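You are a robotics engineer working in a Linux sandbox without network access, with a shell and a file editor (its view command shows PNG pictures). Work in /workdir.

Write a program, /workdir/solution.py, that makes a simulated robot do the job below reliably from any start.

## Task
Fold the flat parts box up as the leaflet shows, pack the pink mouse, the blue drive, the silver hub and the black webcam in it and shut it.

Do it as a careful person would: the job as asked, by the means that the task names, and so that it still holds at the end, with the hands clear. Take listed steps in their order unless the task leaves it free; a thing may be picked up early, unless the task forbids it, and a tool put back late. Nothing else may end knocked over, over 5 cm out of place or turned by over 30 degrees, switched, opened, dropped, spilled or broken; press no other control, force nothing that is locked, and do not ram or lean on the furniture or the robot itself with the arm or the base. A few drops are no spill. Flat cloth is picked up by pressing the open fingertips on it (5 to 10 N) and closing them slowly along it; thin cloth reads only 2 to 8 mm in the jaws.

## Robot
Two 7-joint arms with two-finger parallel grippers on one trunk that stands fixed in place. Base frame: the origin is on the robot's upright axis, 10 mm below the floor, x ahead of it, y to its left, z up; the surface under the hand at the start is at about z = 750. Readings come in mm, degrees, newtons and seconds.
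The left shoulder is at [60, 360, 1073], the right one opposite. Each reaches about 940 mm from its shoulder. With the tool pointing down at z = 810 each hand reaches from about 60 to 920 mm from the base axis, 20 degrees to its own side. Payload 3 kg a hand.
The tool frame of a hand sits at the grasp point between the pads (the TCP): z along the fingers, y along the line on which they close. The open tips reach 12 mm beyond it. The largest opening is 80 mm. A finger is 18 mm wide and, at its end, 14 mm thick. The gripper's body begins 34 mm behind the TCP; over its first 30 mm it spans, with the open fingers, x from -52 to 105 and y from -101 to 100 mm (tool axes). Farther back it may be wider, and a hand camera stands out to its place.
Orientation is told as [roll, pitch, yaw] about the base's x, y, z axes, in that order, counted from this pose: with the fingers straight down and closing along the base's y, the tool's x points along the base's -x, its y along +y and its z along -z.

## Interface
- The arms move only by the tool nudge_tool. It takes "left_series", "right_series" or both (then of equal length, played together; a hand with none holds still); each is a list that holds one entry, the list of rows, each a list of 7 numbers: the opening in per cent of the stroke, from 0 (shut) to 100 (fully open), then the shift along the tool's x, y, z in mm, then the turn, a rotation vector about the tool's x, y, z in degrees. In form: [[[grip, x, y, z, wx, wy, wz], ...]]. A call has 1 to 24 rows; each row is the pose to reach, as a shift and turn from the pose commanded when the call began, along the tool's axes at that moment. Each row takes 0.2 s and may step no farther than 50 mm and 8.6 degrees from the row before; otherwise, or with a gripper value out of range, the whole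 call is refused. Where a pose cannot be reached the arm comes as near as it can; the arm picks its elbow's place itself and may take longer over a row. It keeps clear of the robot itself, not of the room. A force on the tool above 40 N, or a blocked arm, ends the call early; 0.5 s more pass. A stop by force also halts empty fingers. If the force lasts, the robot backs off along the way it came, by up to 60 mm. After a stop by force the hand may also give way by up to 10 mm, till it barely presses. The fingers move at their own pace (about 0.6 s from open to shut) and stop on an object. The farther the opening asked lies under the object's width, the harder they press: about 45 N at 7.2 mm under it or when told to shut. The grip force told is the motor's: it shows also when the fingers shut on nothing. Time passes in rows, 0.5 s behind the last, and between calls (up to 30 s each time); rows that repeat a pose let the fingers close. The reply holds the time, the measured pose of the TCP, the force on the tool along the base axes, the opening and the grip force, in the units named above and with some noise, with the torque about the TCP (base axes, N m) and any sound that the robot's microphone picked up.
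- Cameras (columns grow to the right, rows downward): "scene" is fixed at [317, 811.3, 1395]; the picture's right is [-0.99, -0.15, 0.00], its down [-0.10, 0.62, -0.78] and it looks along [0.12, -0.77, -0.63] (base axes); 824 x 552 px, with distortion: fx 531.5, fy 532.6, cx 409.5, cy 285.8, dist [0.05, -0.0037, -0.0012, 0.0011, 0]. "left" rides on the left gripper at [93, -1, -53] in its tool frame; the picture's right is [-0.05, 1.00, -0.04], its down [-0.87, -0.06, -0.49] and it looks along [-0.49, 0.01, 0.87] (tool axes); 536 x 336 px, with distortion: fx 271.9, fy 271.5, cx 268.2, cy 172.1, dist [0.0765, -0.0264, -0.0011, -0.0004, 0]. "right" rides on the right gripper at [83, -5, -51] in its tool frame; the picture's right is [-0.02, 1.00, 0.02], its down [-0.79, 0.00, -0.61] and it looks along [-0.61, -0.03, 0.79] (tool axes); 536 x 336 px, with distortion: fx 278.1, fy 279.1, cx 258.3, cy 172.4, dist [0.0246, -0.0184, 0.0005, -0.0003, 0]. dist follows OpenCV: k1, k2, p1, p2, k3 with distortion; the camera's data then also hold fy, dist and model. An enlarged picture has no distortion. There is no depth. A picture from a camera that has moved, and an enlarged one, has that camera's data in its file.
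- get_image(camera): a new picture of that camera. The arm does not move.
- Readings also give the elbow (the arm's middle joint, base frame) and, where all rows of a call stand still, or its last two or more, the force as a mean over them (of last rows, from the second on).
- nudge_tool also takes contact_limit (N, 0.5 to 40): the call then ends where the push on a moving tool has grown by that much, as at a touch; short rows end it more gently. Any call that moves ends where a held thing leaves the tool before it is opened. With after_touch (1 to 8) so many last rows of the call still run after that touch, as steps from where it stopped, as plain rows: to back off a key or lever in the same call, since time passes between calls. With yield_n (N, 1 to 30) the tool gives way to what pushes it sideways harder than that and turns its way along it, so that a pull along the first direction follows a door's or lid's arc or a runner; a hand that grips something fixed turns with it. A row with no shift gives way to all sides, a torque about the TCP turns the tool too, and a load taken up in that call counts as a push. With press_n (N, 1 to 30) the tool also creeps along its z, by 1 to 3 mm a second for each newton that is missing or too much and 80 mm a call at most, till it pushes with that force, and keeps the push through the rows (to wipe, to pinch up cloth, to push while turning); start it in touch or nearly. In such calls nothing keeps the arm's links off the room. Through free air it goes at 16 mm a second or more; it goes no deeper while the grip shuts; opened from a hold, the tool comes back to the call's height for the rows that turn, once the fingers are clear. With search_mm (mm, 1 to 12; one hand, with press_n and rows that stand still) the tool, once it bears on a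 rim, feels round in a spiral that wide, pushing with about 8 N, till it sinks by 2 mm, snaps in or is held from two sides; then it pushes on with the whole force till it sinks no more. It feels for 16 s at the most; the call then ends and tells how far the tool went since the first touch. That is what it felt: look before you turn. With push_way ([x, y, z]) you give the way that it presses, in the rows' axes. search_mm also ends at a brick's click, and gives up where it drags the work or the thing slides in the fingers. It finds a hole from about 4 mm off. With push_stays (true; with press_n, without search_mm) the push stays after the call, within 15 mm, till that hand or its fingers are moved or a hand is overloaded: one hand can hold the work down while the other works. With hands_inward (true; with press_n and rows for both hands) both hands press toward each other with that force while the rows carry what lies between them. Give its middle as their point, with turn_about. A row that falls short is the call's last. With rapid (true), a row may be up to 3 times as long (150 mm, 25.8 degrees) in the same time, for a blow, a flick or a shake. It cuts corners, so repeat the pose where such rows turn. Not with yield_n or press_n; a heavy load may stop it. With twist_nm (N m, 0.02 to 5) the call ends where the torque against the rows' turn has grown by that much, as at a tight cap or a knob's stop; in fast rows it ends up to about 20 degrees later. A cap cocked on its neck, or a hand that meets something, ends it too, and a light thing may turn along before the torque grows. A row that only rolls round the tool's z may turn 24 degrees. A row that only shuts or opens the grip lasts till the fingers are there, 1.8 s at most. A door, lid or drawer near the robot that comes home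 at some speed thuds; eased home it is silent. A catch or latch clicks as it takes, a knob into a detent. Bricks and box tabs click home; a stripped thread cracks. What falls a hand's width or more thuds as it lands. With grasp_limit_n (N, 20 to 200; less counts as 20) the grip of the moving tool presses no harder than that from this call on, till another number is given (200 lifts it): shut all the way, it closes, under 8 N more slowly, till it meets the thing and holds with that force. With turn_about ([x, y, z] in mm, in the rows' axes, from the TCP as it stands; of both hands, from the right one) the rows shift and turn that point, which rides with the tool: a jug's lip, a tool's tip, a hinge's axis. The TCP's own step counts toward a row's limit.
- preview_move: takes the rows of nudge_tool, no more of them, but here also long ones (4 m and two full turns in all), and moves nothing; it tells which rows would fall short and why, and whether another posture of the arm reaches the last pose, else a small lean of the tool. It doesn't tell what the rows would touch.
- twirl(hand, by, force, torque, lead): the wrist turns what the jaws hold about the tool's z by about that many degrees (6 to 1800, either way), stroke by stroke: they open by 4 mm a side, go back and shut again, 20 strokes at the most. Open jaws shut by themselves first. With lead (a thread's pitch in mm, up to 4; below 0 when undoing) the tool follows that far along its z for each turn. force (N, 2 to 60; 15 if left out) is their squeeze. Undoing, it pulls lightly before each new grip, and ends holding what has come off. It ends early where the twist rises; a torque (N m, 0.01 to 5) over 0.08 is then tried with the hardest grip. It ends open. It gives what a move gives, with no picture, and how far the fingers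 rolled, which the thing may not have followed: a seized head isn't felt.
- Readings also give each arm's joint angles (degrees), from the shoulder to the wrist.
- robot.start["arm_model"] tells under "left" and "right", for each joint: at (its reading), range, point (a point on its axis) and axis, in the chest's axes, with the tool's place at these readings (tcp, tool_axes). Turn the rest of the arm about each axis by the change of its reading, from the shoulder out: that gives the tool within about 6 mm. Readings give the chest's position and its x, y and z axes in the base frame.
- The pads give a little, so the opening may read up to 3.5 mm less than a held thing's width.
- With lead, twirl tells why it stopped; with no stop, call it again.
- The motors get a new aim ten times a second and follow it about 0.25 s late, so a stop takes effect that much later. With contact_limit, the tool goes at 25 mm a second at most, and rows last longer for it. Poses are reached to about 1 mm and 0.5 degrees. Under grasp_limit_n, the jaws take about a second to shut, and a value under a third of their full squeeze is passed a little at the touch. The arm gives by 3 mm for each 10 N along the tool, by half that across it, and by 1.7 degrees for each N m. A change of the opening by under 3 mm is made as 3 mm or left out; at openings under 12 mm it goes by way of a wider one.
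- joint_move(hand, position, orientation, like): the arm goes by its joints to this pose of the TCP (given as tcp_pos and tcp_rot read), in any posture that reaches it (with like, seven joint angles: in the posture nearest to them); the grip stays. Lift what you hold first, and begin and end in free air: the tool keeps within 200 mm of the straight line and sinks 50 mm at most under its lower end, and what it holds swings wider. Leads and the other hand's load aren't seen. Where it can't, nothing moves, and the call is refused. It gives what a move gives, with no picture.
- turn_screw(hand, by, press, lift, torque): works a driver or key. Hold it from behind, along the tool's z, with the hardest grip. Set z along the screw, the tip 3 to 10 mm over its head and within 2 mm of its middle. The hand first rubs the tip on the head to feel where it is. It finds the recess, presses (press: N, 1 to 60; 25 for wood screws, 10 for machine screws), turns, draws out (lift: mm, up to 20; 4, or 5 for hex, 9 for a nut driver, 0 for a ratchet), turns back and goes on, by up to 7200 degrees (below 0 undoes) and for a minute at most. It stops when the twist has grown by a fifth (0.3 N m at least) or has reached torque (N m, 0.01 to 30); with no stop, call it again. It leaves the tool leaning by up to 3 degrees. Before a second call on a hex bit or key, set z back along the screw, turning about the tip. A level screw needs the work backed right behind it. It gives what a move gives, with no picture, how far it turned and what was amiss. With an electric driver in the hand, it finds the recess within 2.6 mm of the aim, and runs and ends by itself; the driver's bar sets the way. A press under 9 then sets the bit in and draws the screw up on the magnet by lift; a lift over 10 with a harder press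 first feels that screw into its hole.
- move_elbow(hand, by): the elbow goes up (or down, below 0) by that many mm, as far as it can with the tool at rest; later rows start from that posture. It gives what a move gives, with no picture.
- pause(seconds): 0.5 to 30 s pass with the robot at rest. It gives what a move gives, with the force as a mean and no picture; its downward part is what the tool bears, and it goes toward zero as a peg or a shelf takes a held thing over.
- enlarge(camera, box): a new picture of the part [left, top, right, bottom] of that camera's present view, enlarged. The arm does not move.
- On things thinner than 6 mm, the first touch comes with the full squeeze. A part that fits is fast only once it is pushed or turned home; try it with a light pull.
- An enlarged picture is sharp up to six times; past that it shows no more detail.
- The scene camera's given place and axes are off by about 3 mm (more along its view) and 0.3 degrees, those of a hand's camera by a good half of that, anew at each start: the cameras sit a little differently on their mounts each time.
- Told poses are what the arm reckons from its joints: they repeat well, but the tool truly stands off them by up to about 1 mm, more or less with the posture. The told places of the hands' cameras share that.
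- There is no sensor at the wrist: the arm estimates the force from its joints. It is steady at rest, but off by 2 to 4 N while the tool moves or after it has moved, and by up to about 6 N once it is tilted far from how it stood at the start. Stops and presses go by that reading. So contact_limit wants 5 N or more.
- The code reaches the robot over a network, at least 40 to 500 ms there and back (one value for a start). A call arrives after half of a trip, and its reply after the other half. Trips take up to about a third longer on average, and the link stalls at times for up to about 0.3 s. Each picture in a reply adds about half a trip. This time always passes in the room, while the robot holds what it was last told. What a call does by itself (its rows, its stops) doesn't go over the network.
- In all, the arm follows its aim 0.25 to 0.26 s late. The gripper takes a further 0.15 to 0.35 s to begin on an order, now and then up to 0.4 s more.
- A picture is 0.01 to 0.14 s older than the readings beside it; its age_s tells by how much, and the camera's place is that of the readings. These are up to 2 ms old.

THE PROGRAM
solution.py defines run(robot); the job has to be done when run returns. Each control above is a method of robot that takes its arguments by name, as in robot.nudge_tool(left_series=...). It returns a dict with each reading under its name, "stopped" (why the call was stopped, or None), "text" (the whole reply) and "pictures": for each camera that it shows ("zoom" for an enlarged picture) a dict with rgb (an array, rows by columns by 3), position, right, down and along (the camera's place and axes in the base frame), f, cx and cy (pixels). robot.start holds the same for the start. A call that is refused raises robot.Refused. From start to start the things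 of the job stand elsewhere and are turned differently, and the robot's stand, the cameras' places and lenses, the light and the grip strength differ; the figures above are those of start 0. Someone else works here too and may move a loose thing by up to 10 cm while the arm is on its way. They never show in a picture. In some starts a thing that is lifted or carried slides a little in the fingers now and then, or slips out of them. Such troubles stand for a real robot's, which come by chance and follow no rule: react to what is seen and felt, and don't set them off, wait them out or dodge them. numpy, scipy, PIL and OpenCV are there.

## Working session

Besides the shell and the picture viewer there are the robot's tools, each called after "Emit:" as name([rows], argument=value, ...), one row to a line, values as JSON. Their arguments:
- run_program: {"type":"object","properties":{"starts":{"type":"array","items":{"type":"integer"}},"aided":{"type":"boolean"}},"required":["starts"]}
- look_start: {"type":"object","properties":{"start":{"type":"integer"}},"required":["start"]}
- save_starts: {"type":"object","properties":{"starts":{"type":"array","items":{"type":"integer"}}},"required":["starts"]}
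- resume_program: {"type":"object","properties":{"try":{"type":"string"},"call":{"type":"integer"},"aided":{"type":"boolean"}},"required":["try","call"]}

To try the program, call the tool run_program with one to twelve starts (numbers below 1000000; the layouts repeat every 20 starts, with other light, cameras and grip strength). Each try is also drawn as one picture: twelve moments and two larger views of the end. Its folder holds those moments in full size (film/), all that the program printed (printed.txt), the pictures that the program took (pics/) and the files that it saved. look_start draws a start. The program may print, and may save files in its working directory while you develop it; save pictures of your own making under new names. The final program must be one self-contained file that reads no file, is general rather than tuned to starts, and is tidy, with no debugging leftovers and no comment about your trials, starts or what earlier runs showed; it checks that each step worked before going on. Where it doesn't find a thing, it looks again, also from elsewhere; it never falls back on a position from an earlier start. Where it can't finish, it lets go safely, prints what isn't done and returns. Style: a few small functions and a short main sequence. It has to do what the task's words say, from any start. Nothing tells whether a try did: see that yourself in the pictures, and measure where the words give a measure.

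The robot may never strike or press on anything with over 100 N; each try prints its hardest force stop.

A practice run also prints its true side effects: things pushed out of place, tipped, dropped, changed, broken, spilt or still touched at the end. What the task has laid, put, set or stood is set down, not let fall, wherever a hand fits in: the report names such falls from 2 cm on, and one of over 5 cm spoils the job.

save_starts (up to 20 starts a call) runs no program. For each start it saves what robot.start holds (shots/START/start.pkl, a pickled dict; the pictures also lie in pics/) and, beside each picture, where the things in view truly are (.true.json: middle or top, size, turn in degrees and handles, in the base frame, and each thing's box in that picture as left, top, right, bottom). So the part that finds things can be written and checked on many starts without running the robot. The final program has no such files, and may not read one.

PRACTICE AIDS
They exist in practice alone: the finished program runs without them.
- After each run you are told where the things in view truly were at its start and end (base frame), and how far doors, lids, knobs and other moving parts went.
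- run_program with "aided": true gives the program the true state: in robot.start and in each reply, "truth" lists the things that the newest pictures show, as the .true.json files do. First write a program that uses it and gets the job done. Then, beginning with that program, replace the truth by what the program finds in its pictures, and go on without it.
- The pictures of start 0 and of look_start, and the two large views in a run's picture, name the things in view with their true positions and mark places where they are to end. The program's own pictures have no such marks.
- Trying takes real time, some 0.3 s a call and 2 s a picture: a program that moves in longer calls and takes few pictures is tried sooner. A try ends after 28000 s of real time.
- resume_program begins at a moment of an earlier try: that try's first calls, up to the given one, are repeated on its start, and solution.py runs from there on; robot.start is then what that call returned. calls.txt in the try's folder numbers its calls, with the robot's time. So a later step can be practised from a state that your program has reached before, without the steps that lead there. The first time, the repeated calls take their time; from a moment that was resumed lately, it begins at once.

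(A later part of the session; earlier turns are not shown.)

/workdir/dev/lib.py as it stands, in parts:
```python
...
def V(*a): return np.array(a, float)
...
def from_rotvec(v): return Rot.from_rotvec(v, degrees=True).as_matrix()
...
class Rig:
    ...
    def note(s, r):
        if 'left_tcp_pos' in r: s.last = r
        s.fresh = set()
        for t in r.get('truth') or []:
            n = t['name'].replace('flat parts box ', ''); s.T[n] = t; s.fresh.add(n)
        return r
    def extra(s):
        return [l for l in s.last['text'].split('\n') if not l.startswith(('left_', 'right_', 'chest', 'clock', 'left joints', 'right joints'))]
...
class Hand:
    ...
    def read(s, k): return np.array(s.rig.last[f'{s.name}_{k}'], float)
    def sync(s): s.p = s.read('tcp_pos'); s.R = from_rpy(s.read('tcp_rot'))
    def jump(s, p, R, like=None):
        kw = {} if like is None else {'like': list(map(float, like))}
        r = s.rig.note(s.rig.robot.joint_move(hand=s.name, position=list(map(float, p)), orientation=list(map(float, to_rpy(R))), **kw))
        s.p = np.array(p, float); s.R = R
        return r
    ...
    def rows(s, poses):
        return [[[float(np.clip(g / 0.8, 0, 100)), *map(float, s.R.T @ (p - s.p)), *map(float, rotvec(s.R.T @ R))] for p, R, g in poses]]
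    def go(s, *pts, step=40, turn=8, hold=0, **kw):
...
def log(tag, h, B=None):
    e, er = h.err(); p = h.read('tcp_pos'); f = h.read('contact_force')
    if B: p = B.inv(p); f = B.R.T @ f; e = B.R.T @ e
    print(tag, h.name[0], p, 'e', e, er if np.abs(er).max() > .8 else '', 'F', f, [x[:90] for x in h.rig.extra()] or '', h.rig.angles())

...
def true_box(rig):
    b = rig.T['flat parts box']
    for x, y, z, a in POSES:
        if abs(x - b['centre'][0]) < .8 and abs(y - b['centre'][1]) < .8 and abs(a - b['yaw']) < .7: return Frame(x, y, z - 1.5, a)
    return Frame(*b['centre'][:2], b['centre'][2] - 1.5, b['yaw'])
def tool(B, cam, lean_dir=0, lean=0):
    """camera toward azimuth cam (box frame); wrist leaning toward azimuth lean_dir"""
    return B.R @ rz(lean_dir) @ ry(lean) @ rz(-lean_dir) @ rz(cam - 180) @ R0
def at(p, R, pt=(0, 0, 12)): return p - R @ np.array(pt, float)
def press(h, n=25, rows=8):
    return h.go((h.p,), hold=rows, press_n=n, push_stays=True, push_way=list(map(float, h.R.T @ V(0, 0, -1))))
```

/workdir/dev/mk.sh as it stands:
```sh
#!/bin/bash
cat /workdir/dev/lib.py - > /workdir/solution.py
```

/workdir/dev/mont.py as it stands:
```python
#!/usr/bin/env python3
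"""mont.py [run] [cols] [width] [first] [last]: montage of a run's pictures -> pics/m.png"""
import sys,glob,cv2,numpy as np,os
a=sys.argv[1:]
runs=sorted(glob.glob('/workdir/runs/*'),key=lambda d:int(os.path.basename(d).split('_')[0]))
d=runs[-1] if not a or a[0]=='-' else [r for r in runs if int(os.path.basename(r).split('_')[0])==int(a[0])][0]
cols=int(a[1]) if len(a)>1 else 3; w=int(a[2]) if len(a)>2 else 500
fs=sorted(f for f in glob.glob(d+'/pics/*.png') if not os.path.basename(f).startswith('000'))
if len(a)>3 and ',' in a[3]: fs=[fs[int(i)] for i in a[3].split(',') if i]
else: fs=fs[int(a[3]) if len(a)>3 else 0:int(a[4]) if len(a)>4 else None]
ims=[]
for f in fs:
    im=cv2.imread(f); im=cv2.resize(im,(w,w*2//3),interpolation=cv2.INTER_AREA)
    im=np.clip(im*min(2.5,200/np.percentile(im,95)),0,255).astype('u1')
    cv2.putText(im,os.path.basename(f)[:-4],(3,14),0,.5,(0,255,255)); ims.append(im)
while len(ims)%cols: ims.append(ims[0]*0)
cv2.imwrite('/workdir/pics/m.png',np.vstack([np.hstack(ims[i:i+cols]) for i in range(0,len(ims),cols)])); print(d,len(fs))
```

Emit:
run_program(starts=[13], aided=true)

```text
start 13: the program ran to its end; ended at 89 s after 20 calls; force stops 0; side effects: sp box is still touched; picture: runs/010_start13/film.png
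truly, at the start (base frame, mm): flat parts box middle [526.0, 209.0, 736.0], turned 0.0 degrees; pink mouse middle [547.0, -215.0, 749.0], turned -137.0 degrees; flat parts box inside top [526.0, 211.0, 737.0], turned 0.0 degrees; blue drive middle [591.0, -72.0, 743.0], turned 83.0 degrees; silver hub middle [462.0, -30.0, 743.0], turned -172.0 degrees; black webcam middle [462.0, -137.0, 747.0], turned 110.0 degrees; flat parts box right back ear middle [650.0, 312.0, 736.0], turned to 0.0 degrees (shut 90.0, open 0.0); flat parts box right side middle [650.0, 209.0, 736.0], turned to 0.0 degrees (shut 90.0, open 0.0); box leaflet middle [861.0, 247.0, 867.0], turned -88.0 degrees; flat parts box back wall middle [527.0, 314.0, 736.0], turned to -0.0 degrees (shut 90.0, open 0.0); flat parts box right lid wing middle [641.0, 415.0, 736.0], turned to 0.0 degrees (shut 90.0, open 0.0); flat parts box lid middle [527.0, 413.0, 736.0], turned to 0.0 degrees (shut 90.0, open 0.0); flat parts box right front ear middle [649.0, 102.0, 736.0], turned to -0.0 degrees (shut 90.0, open 0.0); flat parts box front wall middle [525.0, 105.0, 736.0], turned to -0.0 degrees (shut 90.0, open 0.0); flat parts box wall top middle [525.0, 79.0, 736.0], turned to -0.0 degrees (shut 90.0, open 0.0); flat parts box left back ear middle [403.0, 314.0, 736.0], turned to 0.0 degrees (shut 90.0, open 0.0)
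truly, at the end (base frame, mm): flat parts box middle [527.0, 212.0, 736.0], turned 0.0 degrees; flat parts box inside top [527.0, 214.0, 737.0], turned 0.0 degrees; blue drive middle [591.0, -72.0, 743.0], turned 83.0 degrees; flat parts box front wall middle [527.0, 108.0, 736.0], turned to 0.0 degrees (shut 90.0, open 0.0); flat parts box right side middle [634.0, 212.0, 758.0], turned to 74.7 degrees (shut 90.0, open 0.0); flat parts box wall top middle [527.0, 82.0, 736.0], turned to -0.0 degrees (shut 90.0, open 0.0); flat parts box right back ear middle [634.0, 316.0, 757.0], turned to -0.9 degrees (shut 90.0, open 0.0); flat parts box left side middle [402.0, 212.0, 736.0], turned to 0.0 degrees (shut 90.0, open 0.0); flat parts box left front ear middle [403.0, 105.0, 736.0], turned to 0.0 degrees (shut 90.0, open 0.0); flat parts box inner wall middle [527.0, 56.0, 736.0], turned to -0.0 degrees (shut 90.0, open 0.0); flat parts box back wall middle [526.0, 316.0, 736.0], turned to 0.0 degrees (shut 90.0, open 0.0); box leaflet middle [862.0, 247.0, 867.0], turned -88.0 degrees; flat parts box left back ear middle [402.0, 315.0, 736.0], turned to 0.0 degrees (shut 90.0, open 0.0); flat parts box right lid wing middle [640.0, 418.0, 736.0], turned to 0.0 degrees (shut 90.0, open 0.0); flat parts box lid middle [526.0, 415.0, 736.0], turned to -0.0 degrees (shut 90.0, open 0.0); flat parts box left lid wing middle [412.0, 418.0, 736.0], turned to 0.0 degrees (shut 90.0, open 0.0)
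truly, parts that move: flat parts box right back ear turns from 90 (shut) to 0 (open) degrees: 0 at the start, -8.3 to 0 on the way, -0.9 at the end; flat parts box right side turns from 90 (shut) to 0 (open) degrees: 0 at the start, 0 to 138.9 on the way, 74.7 at the end; flat parts box back wall turns from 90 (shut) to 0 (open) degrees: -0 at the start, -0 to -0 on the way, 0 at the end; flat parts box right lid wing turns from 90 (shut) to 0 (open) degrees: 0 at the start, 0 to 0 on the way, 0 at the end; flat parts box lid turns from 90 (shut) to 0 (open) degrees: 0 at the start, 0 to 0 on the way, -0 at the end; flat parts box right front ear turns from 90 (shut) to 0 (open) degrees: -0 at the start, -8.3 to -0 on the way, -0.9 at the end; flat parts box front wall turns from 90 (shut) to 0 (open) degrees: -0 at the start, -0 to -0 on the way, 0 at the end; flat parts box wall top turns from 90 (shut) to 0 (open) degrees: -0 at the start, -0 to -0 on the way, -0 at the end
press r [-39.4 -48.5  17.3] e [0. 0. 0.]  F [-6.3 -8.3 29.3]  box [526.0, 210.0, 736.0] 0.0 t0 
lift l [138.8  41.7  50.6] e [2.3 1.7 1.9]  F [ 6.8  1.8 -0.9]  box [526.0, 211.0, 736.0] 0.0 t0 rs=57
  off l [172.2  39.9  22.2] e [-0.8 -0.1  0.2]  F [-1.5 -1.5 -1.9]  box [526.0, 211.0, 736.0] 0.0 t0 rs=26
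90 l [117.3  39.9  48.1] e [ 1.3 -0.1  2.6]  F [ 2.9 -2.2  0.5]  box [526.0, 211.0, 736.0] 0.0 t0 rs=88
  off l [172.6  39.9  22.4] e [-0.4 -0.1  0.4]  F [-2.6 -1.5  0. ]  box [526.0, 211.0, 736.0] 0.0 t0 rs=44
110 l [106.1  40.1  43.8] e [ 1.1  0.1 -0.3]  F [ 3.7  0.2 -3.6]  box [526.0, 211.0, 736.0] 0.0 t0 rs=107
  off l [172.5  40.   22.3] e [-0.5 -0.   0.3]  F [-2.6 -0.  -0.7]  box [526.0, 211.0, 736.0] 0.0 t0 rs=49
130 l [96.5 39.7 40.5] e [ 1.4 -0.3  1.5]  F [ 4.7 -0.3 -1.9]  box [526.0, 211.0, 736.0] 0.0 t0 rs=126
  off l [172.6  40.2  22.2] e [-0.4  0.2  0.2]  F [-1.7 -1.2 -2.5]  box [526.0, 212.0, 736.0] 0.0 t0 rs=66
150 l [90.2 39.3 35.4] e [ 2.7 -0.7  4.6]  F [ 6.8 -2.2  7.2]  box [526.0, 212.0, 736.0] 0.0 t0 rbe=-8 rfe=-8 rs=139
  off l [172.5  39.5  22.2] e [-0.5 -0.5  0.2]  F [-1.5 -1.9 -0.6]  box [526.0, 212.0, 736.0] 0.0 t0 rbe=-1 rfe=-1 rs=75
wait l [172.5  39.5  22.3] e [-0.5 -0.5  0.3]  F [-1.4 -1.8 -0.6]  box [527.0, 212.0, 736.0] 0.0 t0 rbe=-1 rfe=-1 rs=75
```

```bash
cd /workdir; dev/mont.py - 2 536
```

```text
/workdir/runs/010_start13 2
```

View /workdir/pics/m.png

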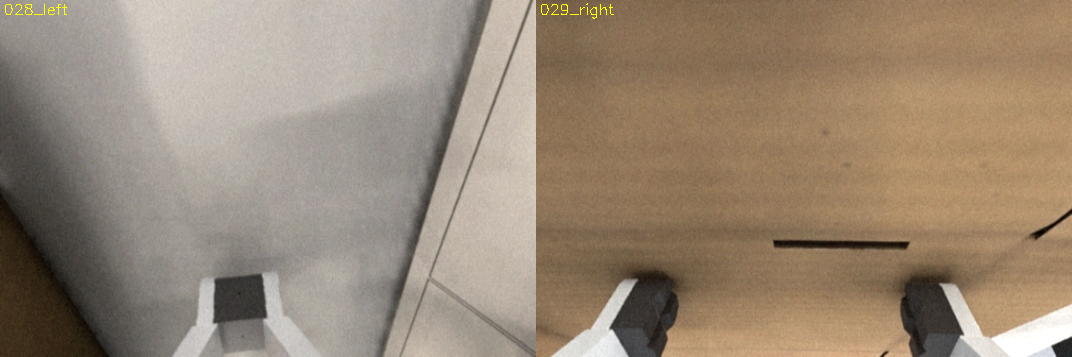

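```bash
cd /workdir
cat > dev/maps.py <<'E'
import cv2,numpy as np,pickle
PP=np.load('dev/poses.npy'); ims=[]
for i in range(20):
    P=PP[i]; s=pickle.load(open(f'shots/{i}/start.pkl','rb')); c=s['pictures']['scene']
    S=0.33
    X,Y=np.meshgrid(np.arange(-650,500,1/S),np.arange(560,-700,-1/S)); a=np.radians(P[3])
    W=np.stack([P[0]+np.cos(a)*X-np.sin(a)*Y,P[1]+np.sin(a)*X+np.cos(a)*Y,0*X+P[2]],-1)
    d=W-c['position'];z=np.maximum(d@c['along'],1)
    x=d@c['right']/z;y=d@c['down']/z;r=x*x+y*y;k=1+c['dist'][0]*np.minimum(r,1.5)
    o=cv2.remap(c['rgb'][:,:,::-1],(x*k*c['f']+c['cx']).astype('f4'),(y*k*c['fy']+c['cy']).astype('f4'),cv2.INTER_LINEAR)
    o=np.clip(o*(210/np.percentile(o,95)),0,255).astype('u1')
    for sh in ([60,360],[60,-360]):
        d=np.array(sh)-P[:2]; q=(np.cos(a)*d[0]+np.sin(a)*d[1],-np.sin(a)*d[0]+np.cos(a)*d[1])
        for r,col in ((10,(0,0,255)),(280,(0,0,255)),(780,(0,160,0))):
            cv2.circle(o,(int((q[0]+650)*S),int((560-q[1])*S)),int(r*S),col,1)
    cv2.putText(o,str(i),(5,20),0,.7,(0,255,255),2); ims.append(o)
cv2.imwrite('pics/maps.png',np.vstack([np.hstack(ims[j*5:j*5+5]) for j in range(4)]))
E
python3 dev/maps.py
```

```text
(no output)
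```

View /workdir/pics/maps.png

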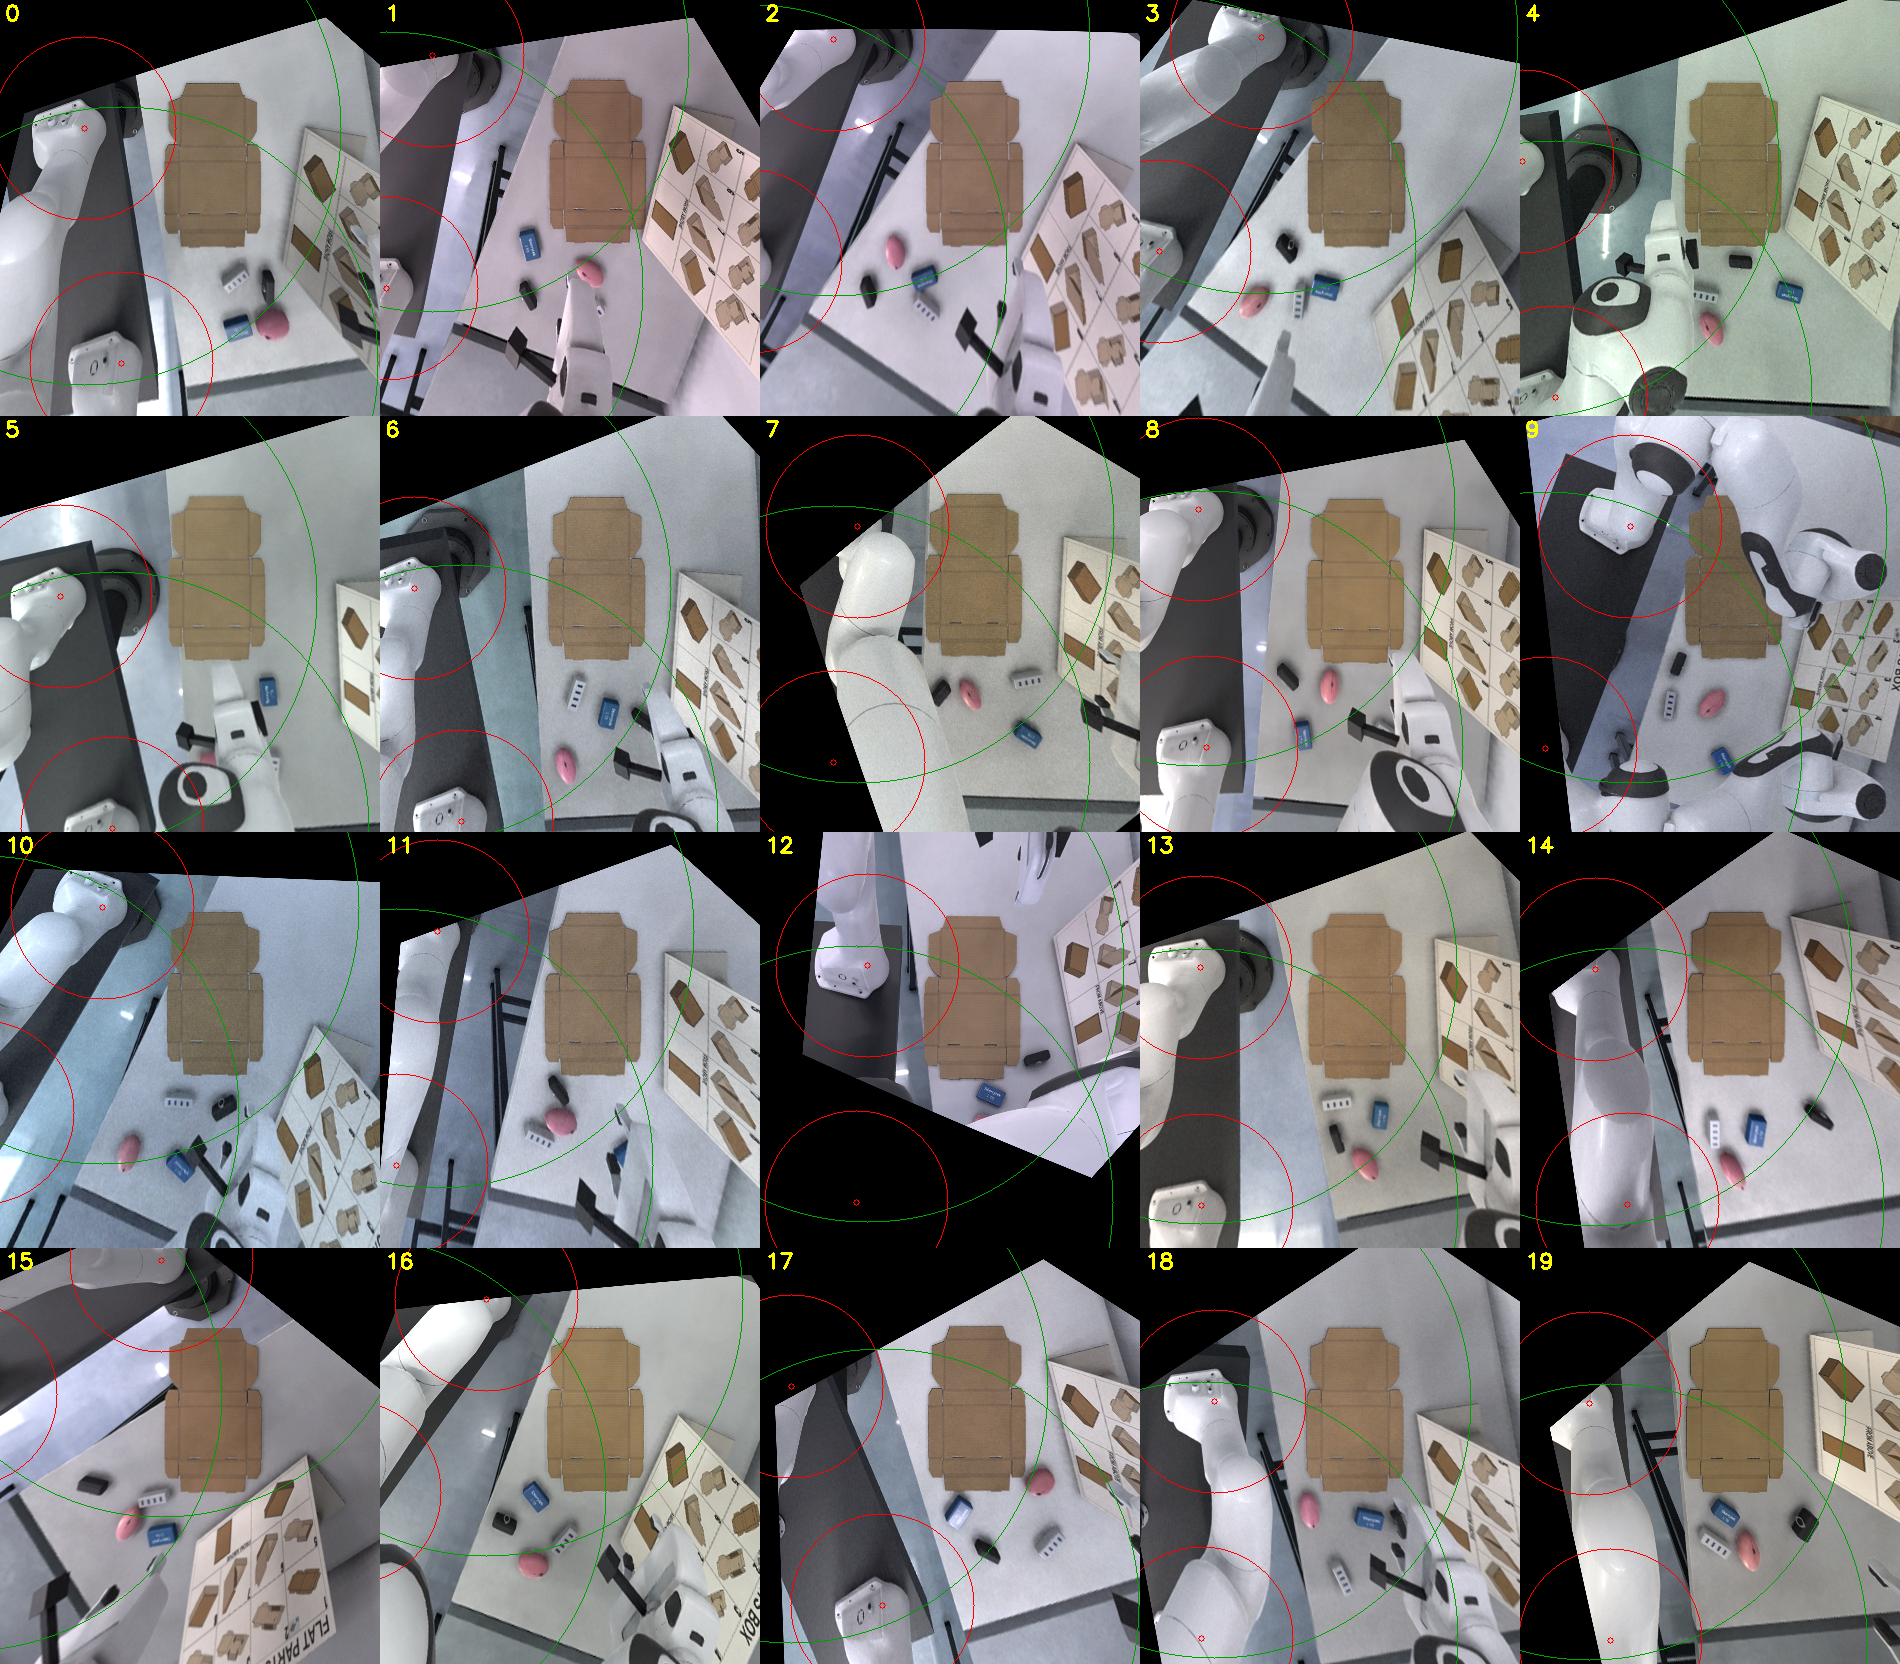

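```bash
cd /workdir; cat >> dev/lib.py <<'E'
def cs(a): return np.cos(np.radians(a)), np.sin(np.radians(a))
def dirv(a): return V(*cs(a), 0)
UP = V(0, 0, 1)
def shot(rig, cam): return rig.note(rig.robot.get_image(camera=cam))
def hold(h, B, x, y, cam, lean=18, n=25, gap=80):
    Q = tool(B, cam, cam, lean)
    h.go((at(B(x, y, 75), Q), Q, gap), (at(B(x, y, 8), Q),)); press(h, n)
def rise(h, B, z=75):
    p = h.p.copy(); p[2] = B.o[2] + z + 12; h.go((p,))
def fold(h, B, hinge, out, length, cam, amax, rpush=32):
    Q = tool(B, cam, out, 2.7); u = dirv(out)
    pt = (0, 40 * np.sign(Q[:, 1] @ (B.R @ u)), 12)
    def P(s, z): return (at(B(V(*hinge, 0) + s * u + z * UP), Q, pt), Q, 80)
    def A(a, r): c, s = cs(a); return P(r * c + 1.5 * s, 1.5 + r * s - 1.5 * c)
    h.go(P(length + 6, 75), P(length + 6, 10))
    h.go(P(length + 6, -.7), P(length + 2, -.7), step=4)
    h.go(P(length - 3, -.7), *[A(a, length - 3.5 - (a * a / 240 if length > 60 else 0)) for a in range(5, 65, 5)], step=2.5 if length < 60 else 4); log('lift', h, B)
    h.go(P(length + 8, length * .8), step=10, hold=1); log(' off', h, B)
    if amax:
        h.go(P(length + 8, 4), *[A(b, rpush) for b in np.linspace(15, amax, 13)], step=8, hold=1); log(amax, h, B)
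        h.go(*[A(b, rpush + 4) for b in np.linspace(amax - 10, 50, 5)], P(30, 75), step=20); log(' off', h, B)
def ear(h, B, sx, sy, cam):
    Q = tool(B, cam)
    def P(x, y, z=22): return (at(B(sx * x, sy * y, z), Q), Q, 0)
    h.go(P(140, 113, 75), P(140, 113))
    h.go(P(90, 115), P(72, 95), P(76, 60), step=8, hold=1); log(f'ear{sx}{sy}', h, B)
    h.go(P(66, 90), P(66, 110, 40), P(66, 110, 75), step=20); log(' off', h, B)
E
dev/mk.sh <<'E'
def run(robot):
    rig = Rig(robot); L, R = rig.L, rig.R
    B = true_box(rig)
    L.jump(B(0, 130, 150), tool(B, 90)); R.jump(B(0, -130, 150), tool(B, -90))
    hold(L, B, 30, 45, 90)
    fold(R, B, (-101.5, -40), 180, 45, -90, 140)
    rise(L, B); B = true_box(rig)
    hold(R, B, -10, -45, -90)
    fold(L, B, (101.5, 40), 0, 45, 90, 140)
    ear(L, B, 1, 1, 90); ear(L, B, -1, 1, 90)
    shot(rig, 'right')
    rise(R, B); B = true_box(rig)
    hold(L, B, 0, 66, 90, 20, gap=50)
    ear(R, B, 1, -1, -90); ear(R, B, -1, -1, -90)
    R.go((B(0, -150, 110),), (B(0, -150, 110), tool(B, 180)))
    shot(rig, 'left'); B = true_box(rig)
    fold(R, B, (0, -81.5), -90, 93.5, 180, 0)
    shot(rig, 'left'); shot(rig, 'scene')
E
```

```text
(no output)
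```

Emit:
run_program(starts=[14], aided=true)

```text
start 14: the program ran to its end; ended at 99 s after 46 calls; force stops 2, the hardest at 172 N; side effects: sp box is still touched; picture: runs/011_start14/film.png
truly, at the start (base frame, mm): flat parts box middle [458.0, 160.0, 745.0], turned -8.0 degrees; pink mouse middle [379.0, -285.0, 759.0], turned -151.0 degrees; flat parts box inside top [459.0, 162.0, 746.0], turned -8.0 degrees; blue drive middle [465.0, -179.0, 752.0], turned 73.0 degrees; silver hub middle [340.0, -162.0, 752.0], turned 83.0 degrees; black webcam middle [654.0, -156.0, 756.0], turned 141.0 degrees; box leaflet middle [772.0, 241.0, 876.0], turned -85.0 degrees; flat parts box right side middle [581.0, 143.0, 745.0], turned to 0.0 degrees (shut 90.0, open 0.0); flat parts box right back ear middle [596.0, 246.0, 745.0], turned to 0.0 degrees (shut 90.0, open 0.0); flat parts box right front ear middle [566.0, 37.0, 745.0], turned to -0.0 degrees (shut 90.0, open 0.0); flat parts box back wall middle [473.0, 263.0, 745.0], turned to -0.0 degrees (shut 90.0, open 0.0); flat parts box front wall middle [444.0, 57.0, 745.0], turned to -0.0 degrees (shut 90.0, open 0.0); flat parts box right lid wing middle [600.0, 348.0, 745.0], turned to 0.0 degrees (shut 90.0, open 0.0); flat parts box wall top middle [440.0, 31.0, 745.0], turned to -0.0 degrees (shut 90.0, open 0.0); flat parts box inner wall middle [437.0, 6.0, 745.0], turned to 0.0 degrees (shut 90.0, open 0.0); flat parts box lid middle [487.0, 361.0, 745.0], turned to 0.0 degrees (shut 90.0, open 0.0)
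truly, at the end (base frame, mm): flat parts box middle [436.0, 160.0, 745.0], turned 2.0 degrees; pink mouse middle [379.0, -285.0, 759.0], turned -151.0 degrees; flat parts box inside top [436.0, 161.0, 746.0], turned 2.0 degrees; blue drive middle [465.0, -179.0, 752.0], turned 73.0 degrees; silver hub middle [340.0, -162.0, 752.0], turned 83.0 degrees; black webcam middle [654.0, -156.0, 756.0], turned 141.0 degrees; flat parts box back wall middle [433.0, 264.0, 745.0], turned to 0.0 degrees (shut 90.0, open 0.0); flat parts box inner wall middle [441.0, 4.0, 745.0], turned to 0.0 degrees (shut 90.0, open 0.0); flat parts box wall top middle [440.0, 29.0, 745.0], turned to 0.1 degrees (shut 90.0, open 0.0); flat parts box front wall middle [439.0, 55.0, 745.0], turned to 0.0 degrees (shut 90.0, open 0.0); flat parts box right back ear middle [557.0, 267.0, 745.0], turned to 0.2 degrees (shut 90.0, open 0.0); flat parts box left back ear middle [309.0, 259.0, 745.0], turned to 0.1 degrees (shut 90.0, open 0.0); flat parts box lid middle [430.0, 363.0, 745.0], turned to -0.0 degrees (shut 90.0, open 0.0); flat parts box right side middle [560.0, 163.0, 745.0], turned to 0.0 degrees (shut 90.0, open 0.0); flat parts box left side middle [312.0, 156.0, 745.0], turned to 0.0 degrees (shut 90.0, open 0.0); flat parts box right front ear middle [563.0, 56.0, 745.0], turned to 0.0 degrees (shut 90.0, open 0.0)
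truly, parts that move: flat parts box right side turns from 90 (shut) to 0 (open) degrees: 0 at the start, 0 to 1 on the way, 0 at the end; flat parts box right back ear turns from 90 (shut) to 0 (open) degrees: 0 at the start, 0 to 0.2 on the way, 0.2 at the end; flat parts box right front ear turns from 90 (shut) to 0 (open) degrees: -0 at the start, -0 to 1.3 on the way, 0 at the end; flat parts box back wall turns from 90 (shut) to 0 (open) degrees: -0 at the start, -0.4 to 0.1 on the way, 0 at the end; flat parts box front wall turns from 90 (shut) to 0 (open) degrees: -0 at the start, -0 to 0.1 on the way, 0 at the end; flat parts box right lid wing turns from 90 (shut) to 0 (open) degrees: 0 at the start, 0 to 0.1 on the way, 0.1 at the end; flat parts box wall top turns from 90 (shut) to 0 (open) degrees: -0 at the start, -0 to 0.2 on the way, 0.1 at the end; flat parts box inner wall turns from 90 (shut) to 0 (open) degrees: 0 at the start, 0 to 0.1 on the way, 0 at the end
3.2 -48.4  60.9] [ 0.1  1.5 -0.1] F [-1.1 -0.8  0.4] ['right hand out of reach, approached as far as the arm can: row 2 (row 2: the arm would mee'] box [459.0, 160.0, 745.0] -8.0 t0 
 off r [-81.4 -88.5 111.2] e [ 33.7 -48.5  61.3] [ 0.1  1.5 -0.1] F [-1.4 -1.2 -0.4]  box [459.0, 160.0, 745.0] -8.0 t0 
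140 r [-50.1 -88.6 100. ] e [-11.5 -48.6  62.9] [ 0.1  1.5 -0.1] F [-1.9 -0.1 -1.6] ['right hand out of reach, approached as far as the arm can: row 11 (row 11: the arm would m'] box [459.0, 160.0, 745.0] -8.0 t0 
 off r [-102.3  -88.9  152.2] e [-10.2 -48.9  63.3] [ 0.1  1.5 -0.1] F [-1.9  0.9 -2.6]  box [459.0, 160.0, 745.0] -8.0 t0 
lift l [84.1 40.8 41.1] e [-0.   0.8 -9.5]  F [ 1.9 -0.  -0.3]  box [455.0, 160.0, 745.0] -7.0 t0 lfe=1 rfe=1 rs=1
 off l [115.1  40.3  40.6] e [ 0.   0.3 -9.3]  F [ 0.7  0.8 -0.5]  box [455.0, 160.0, 745.0] -7.0 t0 lfe=1 rfe=1 rs=1
140 l [38.2 40.1 28.2] e [-0.4  0.1 -8.9]  F [2.5 1.2 0. ]  box [436.0, 154.0, 745.0] 2.0 t0 lfe=1 rfe=1
 off l [91.6 40.2 79.7] e [-0.5  0.2 -9.2]  F [ 2.   0.1 -0.1]  box [436.0, 154.0, 745.0] 2.0 t0 lfe=1 rfe=1
ear11 l [75.5 60.5 24.5] e [-0.5  0.5 -9.5]  F [1.  0.  0.3]  box [436.0, 154.0, 745.0] 2.0 t0 lfe=1 rfe=1
 off l [ 65.  110.7  77.5] e [-1.   0.7 -9.5]  F [ 1.8  0.7 -0.4]  box [436.0, 154.0, 745.0] 2.0 t0 lfe=1 rfe=1
ear-11 l [-76.8  60.8  24.6] e [-0.8  0.8 -9.4]  F [ 2.   0.9 -0.5]  box [436.0, 155.0, 745.0] 2.0 t0 lfe=1 rfe=1
 off l [-66.7 111.1  77.2] e [-0.7  1.1 -9.8]  F [ 2.3  0.9 -1. ]  box [436.0, 155.0, 745.0] 2.0 t0 lfe=1 rfe=1
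ear1-1 r [ 76.5 -59.8  16.6] e [  0.5   0.2 -17.4] [0.2 1.3 0.1] F [-3.2 -1.8 -1.1] ['stops so far: 1, the hardest at 172 N'] box [436.0, 155.0, 745.0] 2.0 t0 
 off r [  67.3 -110.8   70.4] e [  1.3  -0.8 -16.6] [0.2 1.2 0.1] F [-3.8  1.3 -1.2] ['stops so far: 1, the hardest at 172 N'] box [436.0, 155.0, 745.0] 2.0 t0 
ear-1-1 r [-75.5 -60.3  20.4] e [  0.5  -0.3 -13.6] [0.2 1.3 0.1] F [-3.7 -1.7 -1.1] ['stops so far: 1, the hardest at 172 N'] box [437.0, 155.0, 745.0] 2.0 t0 lfe=1
 off r [ -64.8 -110.6   73. ] e [  1.2  -0.6 -14. ] [0.2 1.2 0.1] F [-1.6  2.9 -0.8] ['stops so far: 1, the hardest at 172 N'] box [437.0, 155.0, 745.0] 2.0 t0 lfe=1
lift r [  1.8 -81.6  79.4] e [ 1.8 -0.7 -0.2] [0.2 1.3 0.1] F [-1.  -0.2  1.1] ['stops so far: 2, the hardest at 172 N'] box [436.0, 160.0, 745.0] 2.0 t0 
 off r [   1.6 -143.7   88.5] e [ 1.6 -0.1 -0.2] [0.2 1.3 0.1] F [-1.   1.1 -0.9] ['stops so far: 2, the hardest at 172 N'] box [436.0, 160.0, 745.0] 2.0 t0
```

```bash
cd /workdir; dev/mont.py - 2 536; tail -3 $(ls -d runs/* | tail -1)/calls.txt; head -8 $(ls -d runs/* | tail -1)/printed.txt
```

```text
/workdir/runs/011_start14 4
44 98.4 s nudge_tool
45 98.5 s get_image
46 98.7 s get_image
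lift r [-51.  -88.4 111.4] e [ 33.2 -48.4  60.9] [ 0.1  1.5 -0.1] F [-1.1 -0.8  0.4] ['right hand out of reach, approached as far as the arm can: row 2 (row 2: the arm would mee'] box [459.0, 160.0, 745.0] -8.0 t0 
 off r [-81.4 -88.5 111.2] e [ 33.7 -48.5  61.3] [ 0.1  1.5 -0.1] F [-1.4 -1.2 -0.4]  box [459.0, 160.0, 745.0] -8.0 t0 
140 r [-50.1 -88.6 100. ] e [-11.5 -48.6  62.9] [ 0.1  1.5 -0.1] F [-1.9 -0.1 -1.6] ['right hand out of reach, approached as far as the arm can: row 11 (row 11: the arm would m'] box [459.0, 160.0, 745.0] -8.0 t0 
 off r [-102.3  -88.9  152.2] e [-10.2 -48.9  63.3] [ 0.1  1.5 -0.1] F [-1.9  0.9 -2.6]  box [459.0, 160.0, 745.0] -8.0 t0 
lift l [84.1 40.8 41.1] e [-0.   0.8 -9.5]  F [ 1.9 -0.  -0.3]  box [455.0, 160.0, 745.0] -7.0 t0 lfe=1 rfe=1 rs=1
 off l [115.1  40.3  40.6] e [ 0.   0.3 -9.3]  F [ 0.7  0.8 -0.5]  box [455.0, 160.0, 745.0] -7.0 t0 lfe=1 rfe=1 rs=1
140 l [38.2 40.1 28.2] e [-0.4  0.1 -8.9]  F [2.5 1.2 0. ]  box [436.0, 154.0, 745.0] 2.0 t0 lfe=1 rfe=1
 off l [91.6 40.2 79.7] e [-0.5  0.2 -9.2]  F [ 2.   0.1 -0.1]  box [436.0, 154.0, 745.0] 2.0 t0 lfe=1 rfe=1
```

View /workdir/pics/m.png

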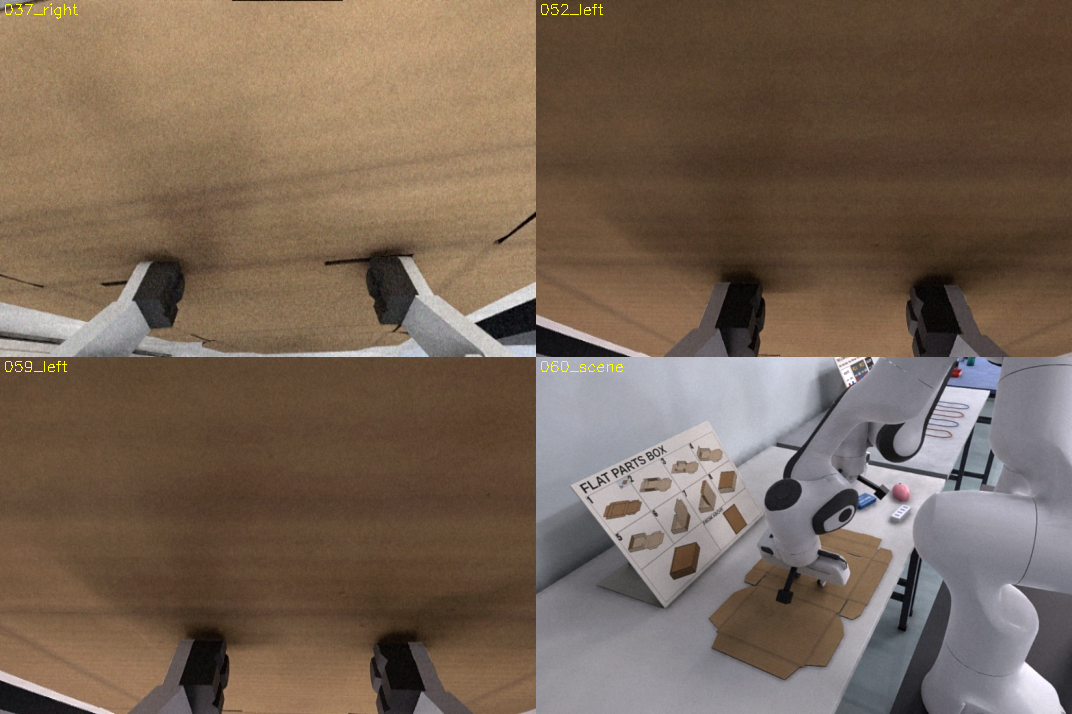

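```bash
cd /workdir
cat >> dev/lib.py <<'E'
def fk(model, q):
    """joint points, axes, tcp, tool axes (base frame)"""
    R, t = np.eye(3), V(0, 0, 1073); P, A = [], []
    for a, p, d in zip(model['axis'], model['point'], np.array(q) - model['at']):
        a = np.array(a); P.append(R @ p + t); A.append(R @ a)
        R = R @ from_rotvec(a * d); t = P[-1] - R @ p
    return np.array(P), np.array(A), R @ model['tcp'] + t, R @ np.array(model['tool_axes']).T
E
dev/mk.sh <<'E'
import time
def run(robot):
    rig = Rig(robot); L, R = rig.L, rig.R
    B = true_box(rig); rng = np.random.default_rng(0); out = []
    def J(): return [L.read('joint angles').tolist(), R.read('joint angles').tolist()]
    L.jump(B(0, 130, 150), tool(B, 90)); R.jump(B(0, -130, 150), tool(B, -90)); print(J()); q0 = J()
    r = robot.preview_move(right_series=R.rows([(B(0, -100, 150), R.R, 80), (B(0, 100, 150), R.R, 80)])); print(r)
    r = robot.preview_move(right_series=R.rows([(B(0, -100, 150), R.R, 80)])); print(r)
    like = np.array(q0[0]) + [-50, 0, 50, 0, 0, 0, 0]
    L.jump(B(100, 130, 150), tool(B, 90), like); print(J()[0], L.read('elbow'))
    like = np.array(q0[0]) + [-70, 40, 60, 0, -40, 0, 40]
    L.jump(B(100, 130, 150), tool(B, 90), like); print(J()[0], L.read('elbow'))
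    for k in range(3):
        L.go((B(0, 130, 150),), (B(100, 130, 150),), step=10); print(J()[0], L.read('elbow'))
    for k in range(26):
        try:
            R.jump(B(0, -300, 200), tool(B, -90), q0[1])
            a = rng.uniform(60, 190)
            L.jump(B(rng.uniform(-80, 60), 50, 150), tool(B, a, 90, rng.uniform(0, 20)), q0[0])
            R.jump(B(rng.uniform(-130, 80), -230, 150), tool(B, rng.uniform(170, 330), -90, rng.uniform(0, 20)), q0[1])
        except robot.Refused as e: print(e); continue
        r = R.go((R.p + B.R @ V(0, 280, 0),), step=12); R.sync()
        out.append(J() + [rig.extra()])
        if k < 3: print(rig.extra())
    json.dump(out, open('meet.json', 'w'))
E
```

```text
(no output)
```

Emit:
run_program(starts=[14], aided=true)

```text
start 14: the program ran to its end; ended at 263 s after 98 calls; force stops 7, the hardest at 52 N; side effects: none; picture: runs/012_start14/film.png
truly, at the start (base frame, mm): flat parts box middle [458.0, 160.0, 745.0], turned -8.0 degrees; pink mouse middle [379.0, -285.0, 759.0], turned -151.0 degrees; flat parts box inside top [459.0, 162.0, 746.0], turned -8.0 degrees; blue drive middle [465.0, -179.0, 752.0], turned 73.0 degrees; silver hub middle [340.0, -162.0, 752.0], turned 83.0 degrees; black webcam middle [654.0, -156.0, 756.0], turned 141.0 degrees; box leaflet middle [772.0, 241.0, 876.0], turned -85.0 degrees; flat parts box right side middle [581.0, 143.0, 745.0], turned to 0.0 degrees (shut 90.0, open 0.0); flat parts box right back ear middle [596.0, 246.0, 745.0], turned to 0.0 degrees (shut 90.0, open 0.0); flat parts box right front ear middle [566.0, 37.0, 745.0], turned to -0.0 degrees (shut 90.0, open 0.0); flat parts box back wall middle [473.0, 263.0,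 745.0], turned to -0.0 degrees (shut 90.0, open 0.0); flat parts box front wall middle [444.0, 57.0, 745.0], turned to -0.0 degrees (shut 90.0, open 0.0); flat parts box right lid wing middle [600.0, 348.0, 745.0], turned to 0.0 degrees (shut 90.0, open 0.0); flat parts box wall top middle [440.0, 31.0, 745.0], turned to -0.0 degrees (shut 90.0, open 0.0); flat parts box inner wall middle [437.0, 6.0, 745.0], turned to 0.0 degrees (shut 90.0, open 0.0); flat parts box lid middle [487.0, 361.0, 745.0], turned to 0.0 degrees (shut 90.0, open 0.0)
truly, at the end (base frame, mm): flat parts box middle [458.0, 160.0, 745.0], turned -8.0 degrees; pink mouse middle [379.0, -285.0, 759.0], turned -151.0 degrees; flat parts box inside top [459.0, 162.0, 746.0], turned -8.0 degrees; blue drive middle [465.0, -179.0, 752.0], turned 73.0 degrees; silver hub middle [340.0, -162.0, 752.0], turned 83.0 degrees; black webcam middle [654.0, -156.0, 756.0], turned 141.0 degrees; flat parts box front wall middle [444.0, 57.0, 745.0], turned to -0.0 degrees (shut 90.0, open 0.0); flat parts box back wall middle [473.0, 263.0, 745.0], turned to -0.0 degrees (shut 90.0, open 0.0); flat parts box wall top middle [440.0, 31.0, 745.0], turned to -0.0 degrees (shut 90.0, open 0.0); flat parts box inner wall middle [437.0, 6.0, 745.0], turned to 0.0 degrees (shut 90.0, open 0.0); flat parts box left back ear middle [350.0, 280.0, 745.0], turned to 0.0 degrees (shut 90.0, open 0.0); flat parts box left side middle [335.0, 177.0, 745.0], turned to 0.0 degrees (shut 90.0, open 0.0); flat parts box left front ear middle [321.0, 72.0, 745.0], turned to -0.0 degrees (shut 90.0, open 0.0); flat parts box right side middle [581.0, 143.0, 745.0], turned to 0.0 degrees (shut 90.0, open 0.0); flat parts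 box right front ear middle [566.0, 37.0, 745.0], turned to -0.0 degrees (shut 90.0, open 0.0); flat parts box lid middle [487.0, 361.0, 745.0], turned to 0.0 degrees (shut 90.0, open 0.0)
truly, parts that move: flat parts box right side turns from 90 (shut) to 0 (open) degrees: 0 at the start, 0 to 0 on the way, 0 at the end; flat parts box right back ear turns from 90 (shut) to 0 (open) degrees: 0 at the start, 0 to 0 on the way, 0 at the end; flat parts box right front ear turns from 90 (shut) to 0 (open) degrees: -0 at the start, -0 to -0 on the way, -0 at the end; flat parts box back wall turns from 90 (shut) to 0 (open) degrees: -0 at the start, -0 to -0 on the way, -0 at the end; flat parts box front wall turns from 90 (shut) to 0 (open) degrees: -0 at the start, -0 to -0 on the way, -0 at the end; flat parts box right lid wing turns from 90 (shut) to 0 (open) degrees: 0 at the start, 0 to 0 on the way, 0 at the end; flat parts box wall top turns from 90 (shut) to 0 (open) degrees: -0 at the start, -0 to -0 on the way, -0 at the end; flat parts box inner wall turns from 90 (shut) to 0 (open) degrees: 0 at the start, 0 to 0 on the way, 0 at the end
]}, {'name': 'flat parts box back wall', 'centre': [473.0, 263.0, 745.0], 'moves': 'turns', 'axis': [0.99, -0.14, 0.0], 'pivot': [470.0, 241.0, 745.0], 'now': -0.0, 'shut_open': [90.0, 0.0]}, {'name': 'flat parts box lid', 'centre': [487.0, 361.0, 745.0], 'moves': 'turns', 'axis': [0.99, -0.14, 0.0], 'pivot': [476.0, 286.0, 745.0], 'now': 0.0, 'shut_open': [90.0, 0.0]}, {'name': 'flat parts box right front ear', 'centre': [566.0, 37.0, 745.0], 'handles': [[559.0, 16.0, 745.0]], 'moves': 'turns', 'axis': [-0.99, 0.14, 0.0], 'pivot': [571.0, 65.0, 745.0], 'now': -0.0, 'shut_open': [90.0, 0.0]}, {'name': 'flat parts box left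 front ear', 'centre': [321.0, 72.0, 745.0], 'handles': [[327.0, 48.0, 745.0]], 'moves': 'turns', 'axis': [-0.99, 0.14, 0.0], 'pivot': [324.0, 100.0, 745.0], 'now': -0.0, 'shut_open': [90.0, 0.0]}, {'name': 'flat parts box left back ear', 'centre': [350.0, 280.0, 745.0], 'handles': [[362.0, 298.0, 745.0]], 'moves': 'turns', 'axis': [0.99, -0.14, 0.0], 'pivot': [346.0, 255.0, 745.0], 'now': 0.0, 'shut_open': [90.0, 0.0]}, {'name': 'flat parts box right back ear', 'centre': [596.0, 246.0, 745.0], 'handles': [[594.0, 265.0, 745.0]], 'moves': 'turns', 'axis': [0.99, -0.14, 0.0], 'pivot': [593.0, 220.0, 745.0], 'now': 0.0, 'shut_open': [90.0, 0.0]}, {'name': 'flat parts box left lid wing', 'centre': [374.0, 380.0, 745.0], 'handles': [[364.0, 392.0, 745.0]], 'moves': 'turns', 'axis': [0.14, 0.99, 0.0], 'pivot': [391.0, 375.0, 745.0], 'now': 0.0, 'shut_open': [90.0, 0.0]}], 'pictures': {}}
[-30.9, 15.3, 39.6, 132.6, -16.5, 36.6, -76.9] [ 211.1  388.8 1361. ]
[-55.3, 27.4, 64.1, 130.7, -37.3, 43.1, -62.9] [ 222.1  463.9 1337.1]
[-53.9, 26.3, 62.7, 130.8, -35.8, 42.4, -63.7] [ 221.9  457.  1340. ]
[-52.1, 24.5, 60.8, 131.2, -33.3, 41.3, -65.3] [ 219.9  448.2 1344. ]
[-49.3, 22.3, 57.8, 131.6, -30.0, 40.2, -67.6] [ 218.1  436.1 1348.9]
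['right hand out of reach, approached as far as the arm can: row 15 (row 15: the arm would meet the other arm; short by 7.0 mm and 0.0 degrees)']
['right hand out of reach, approached as far as the arm can: row 19 (row 19: the arm would meet the other arm; short by 12.0 mm and 0.0 degrees)']
['right hand out of reach, approached as far as the arm can: row 16 (row 16: the arm would meet the other arm; short by 15.0 mm and 0.0 degrees)']
it found no way there; nothing moved
it found no way there; nothing moved
it found no way there; nothing moved
it found no way there; nothing moved
it found no way there; nothing moved
```

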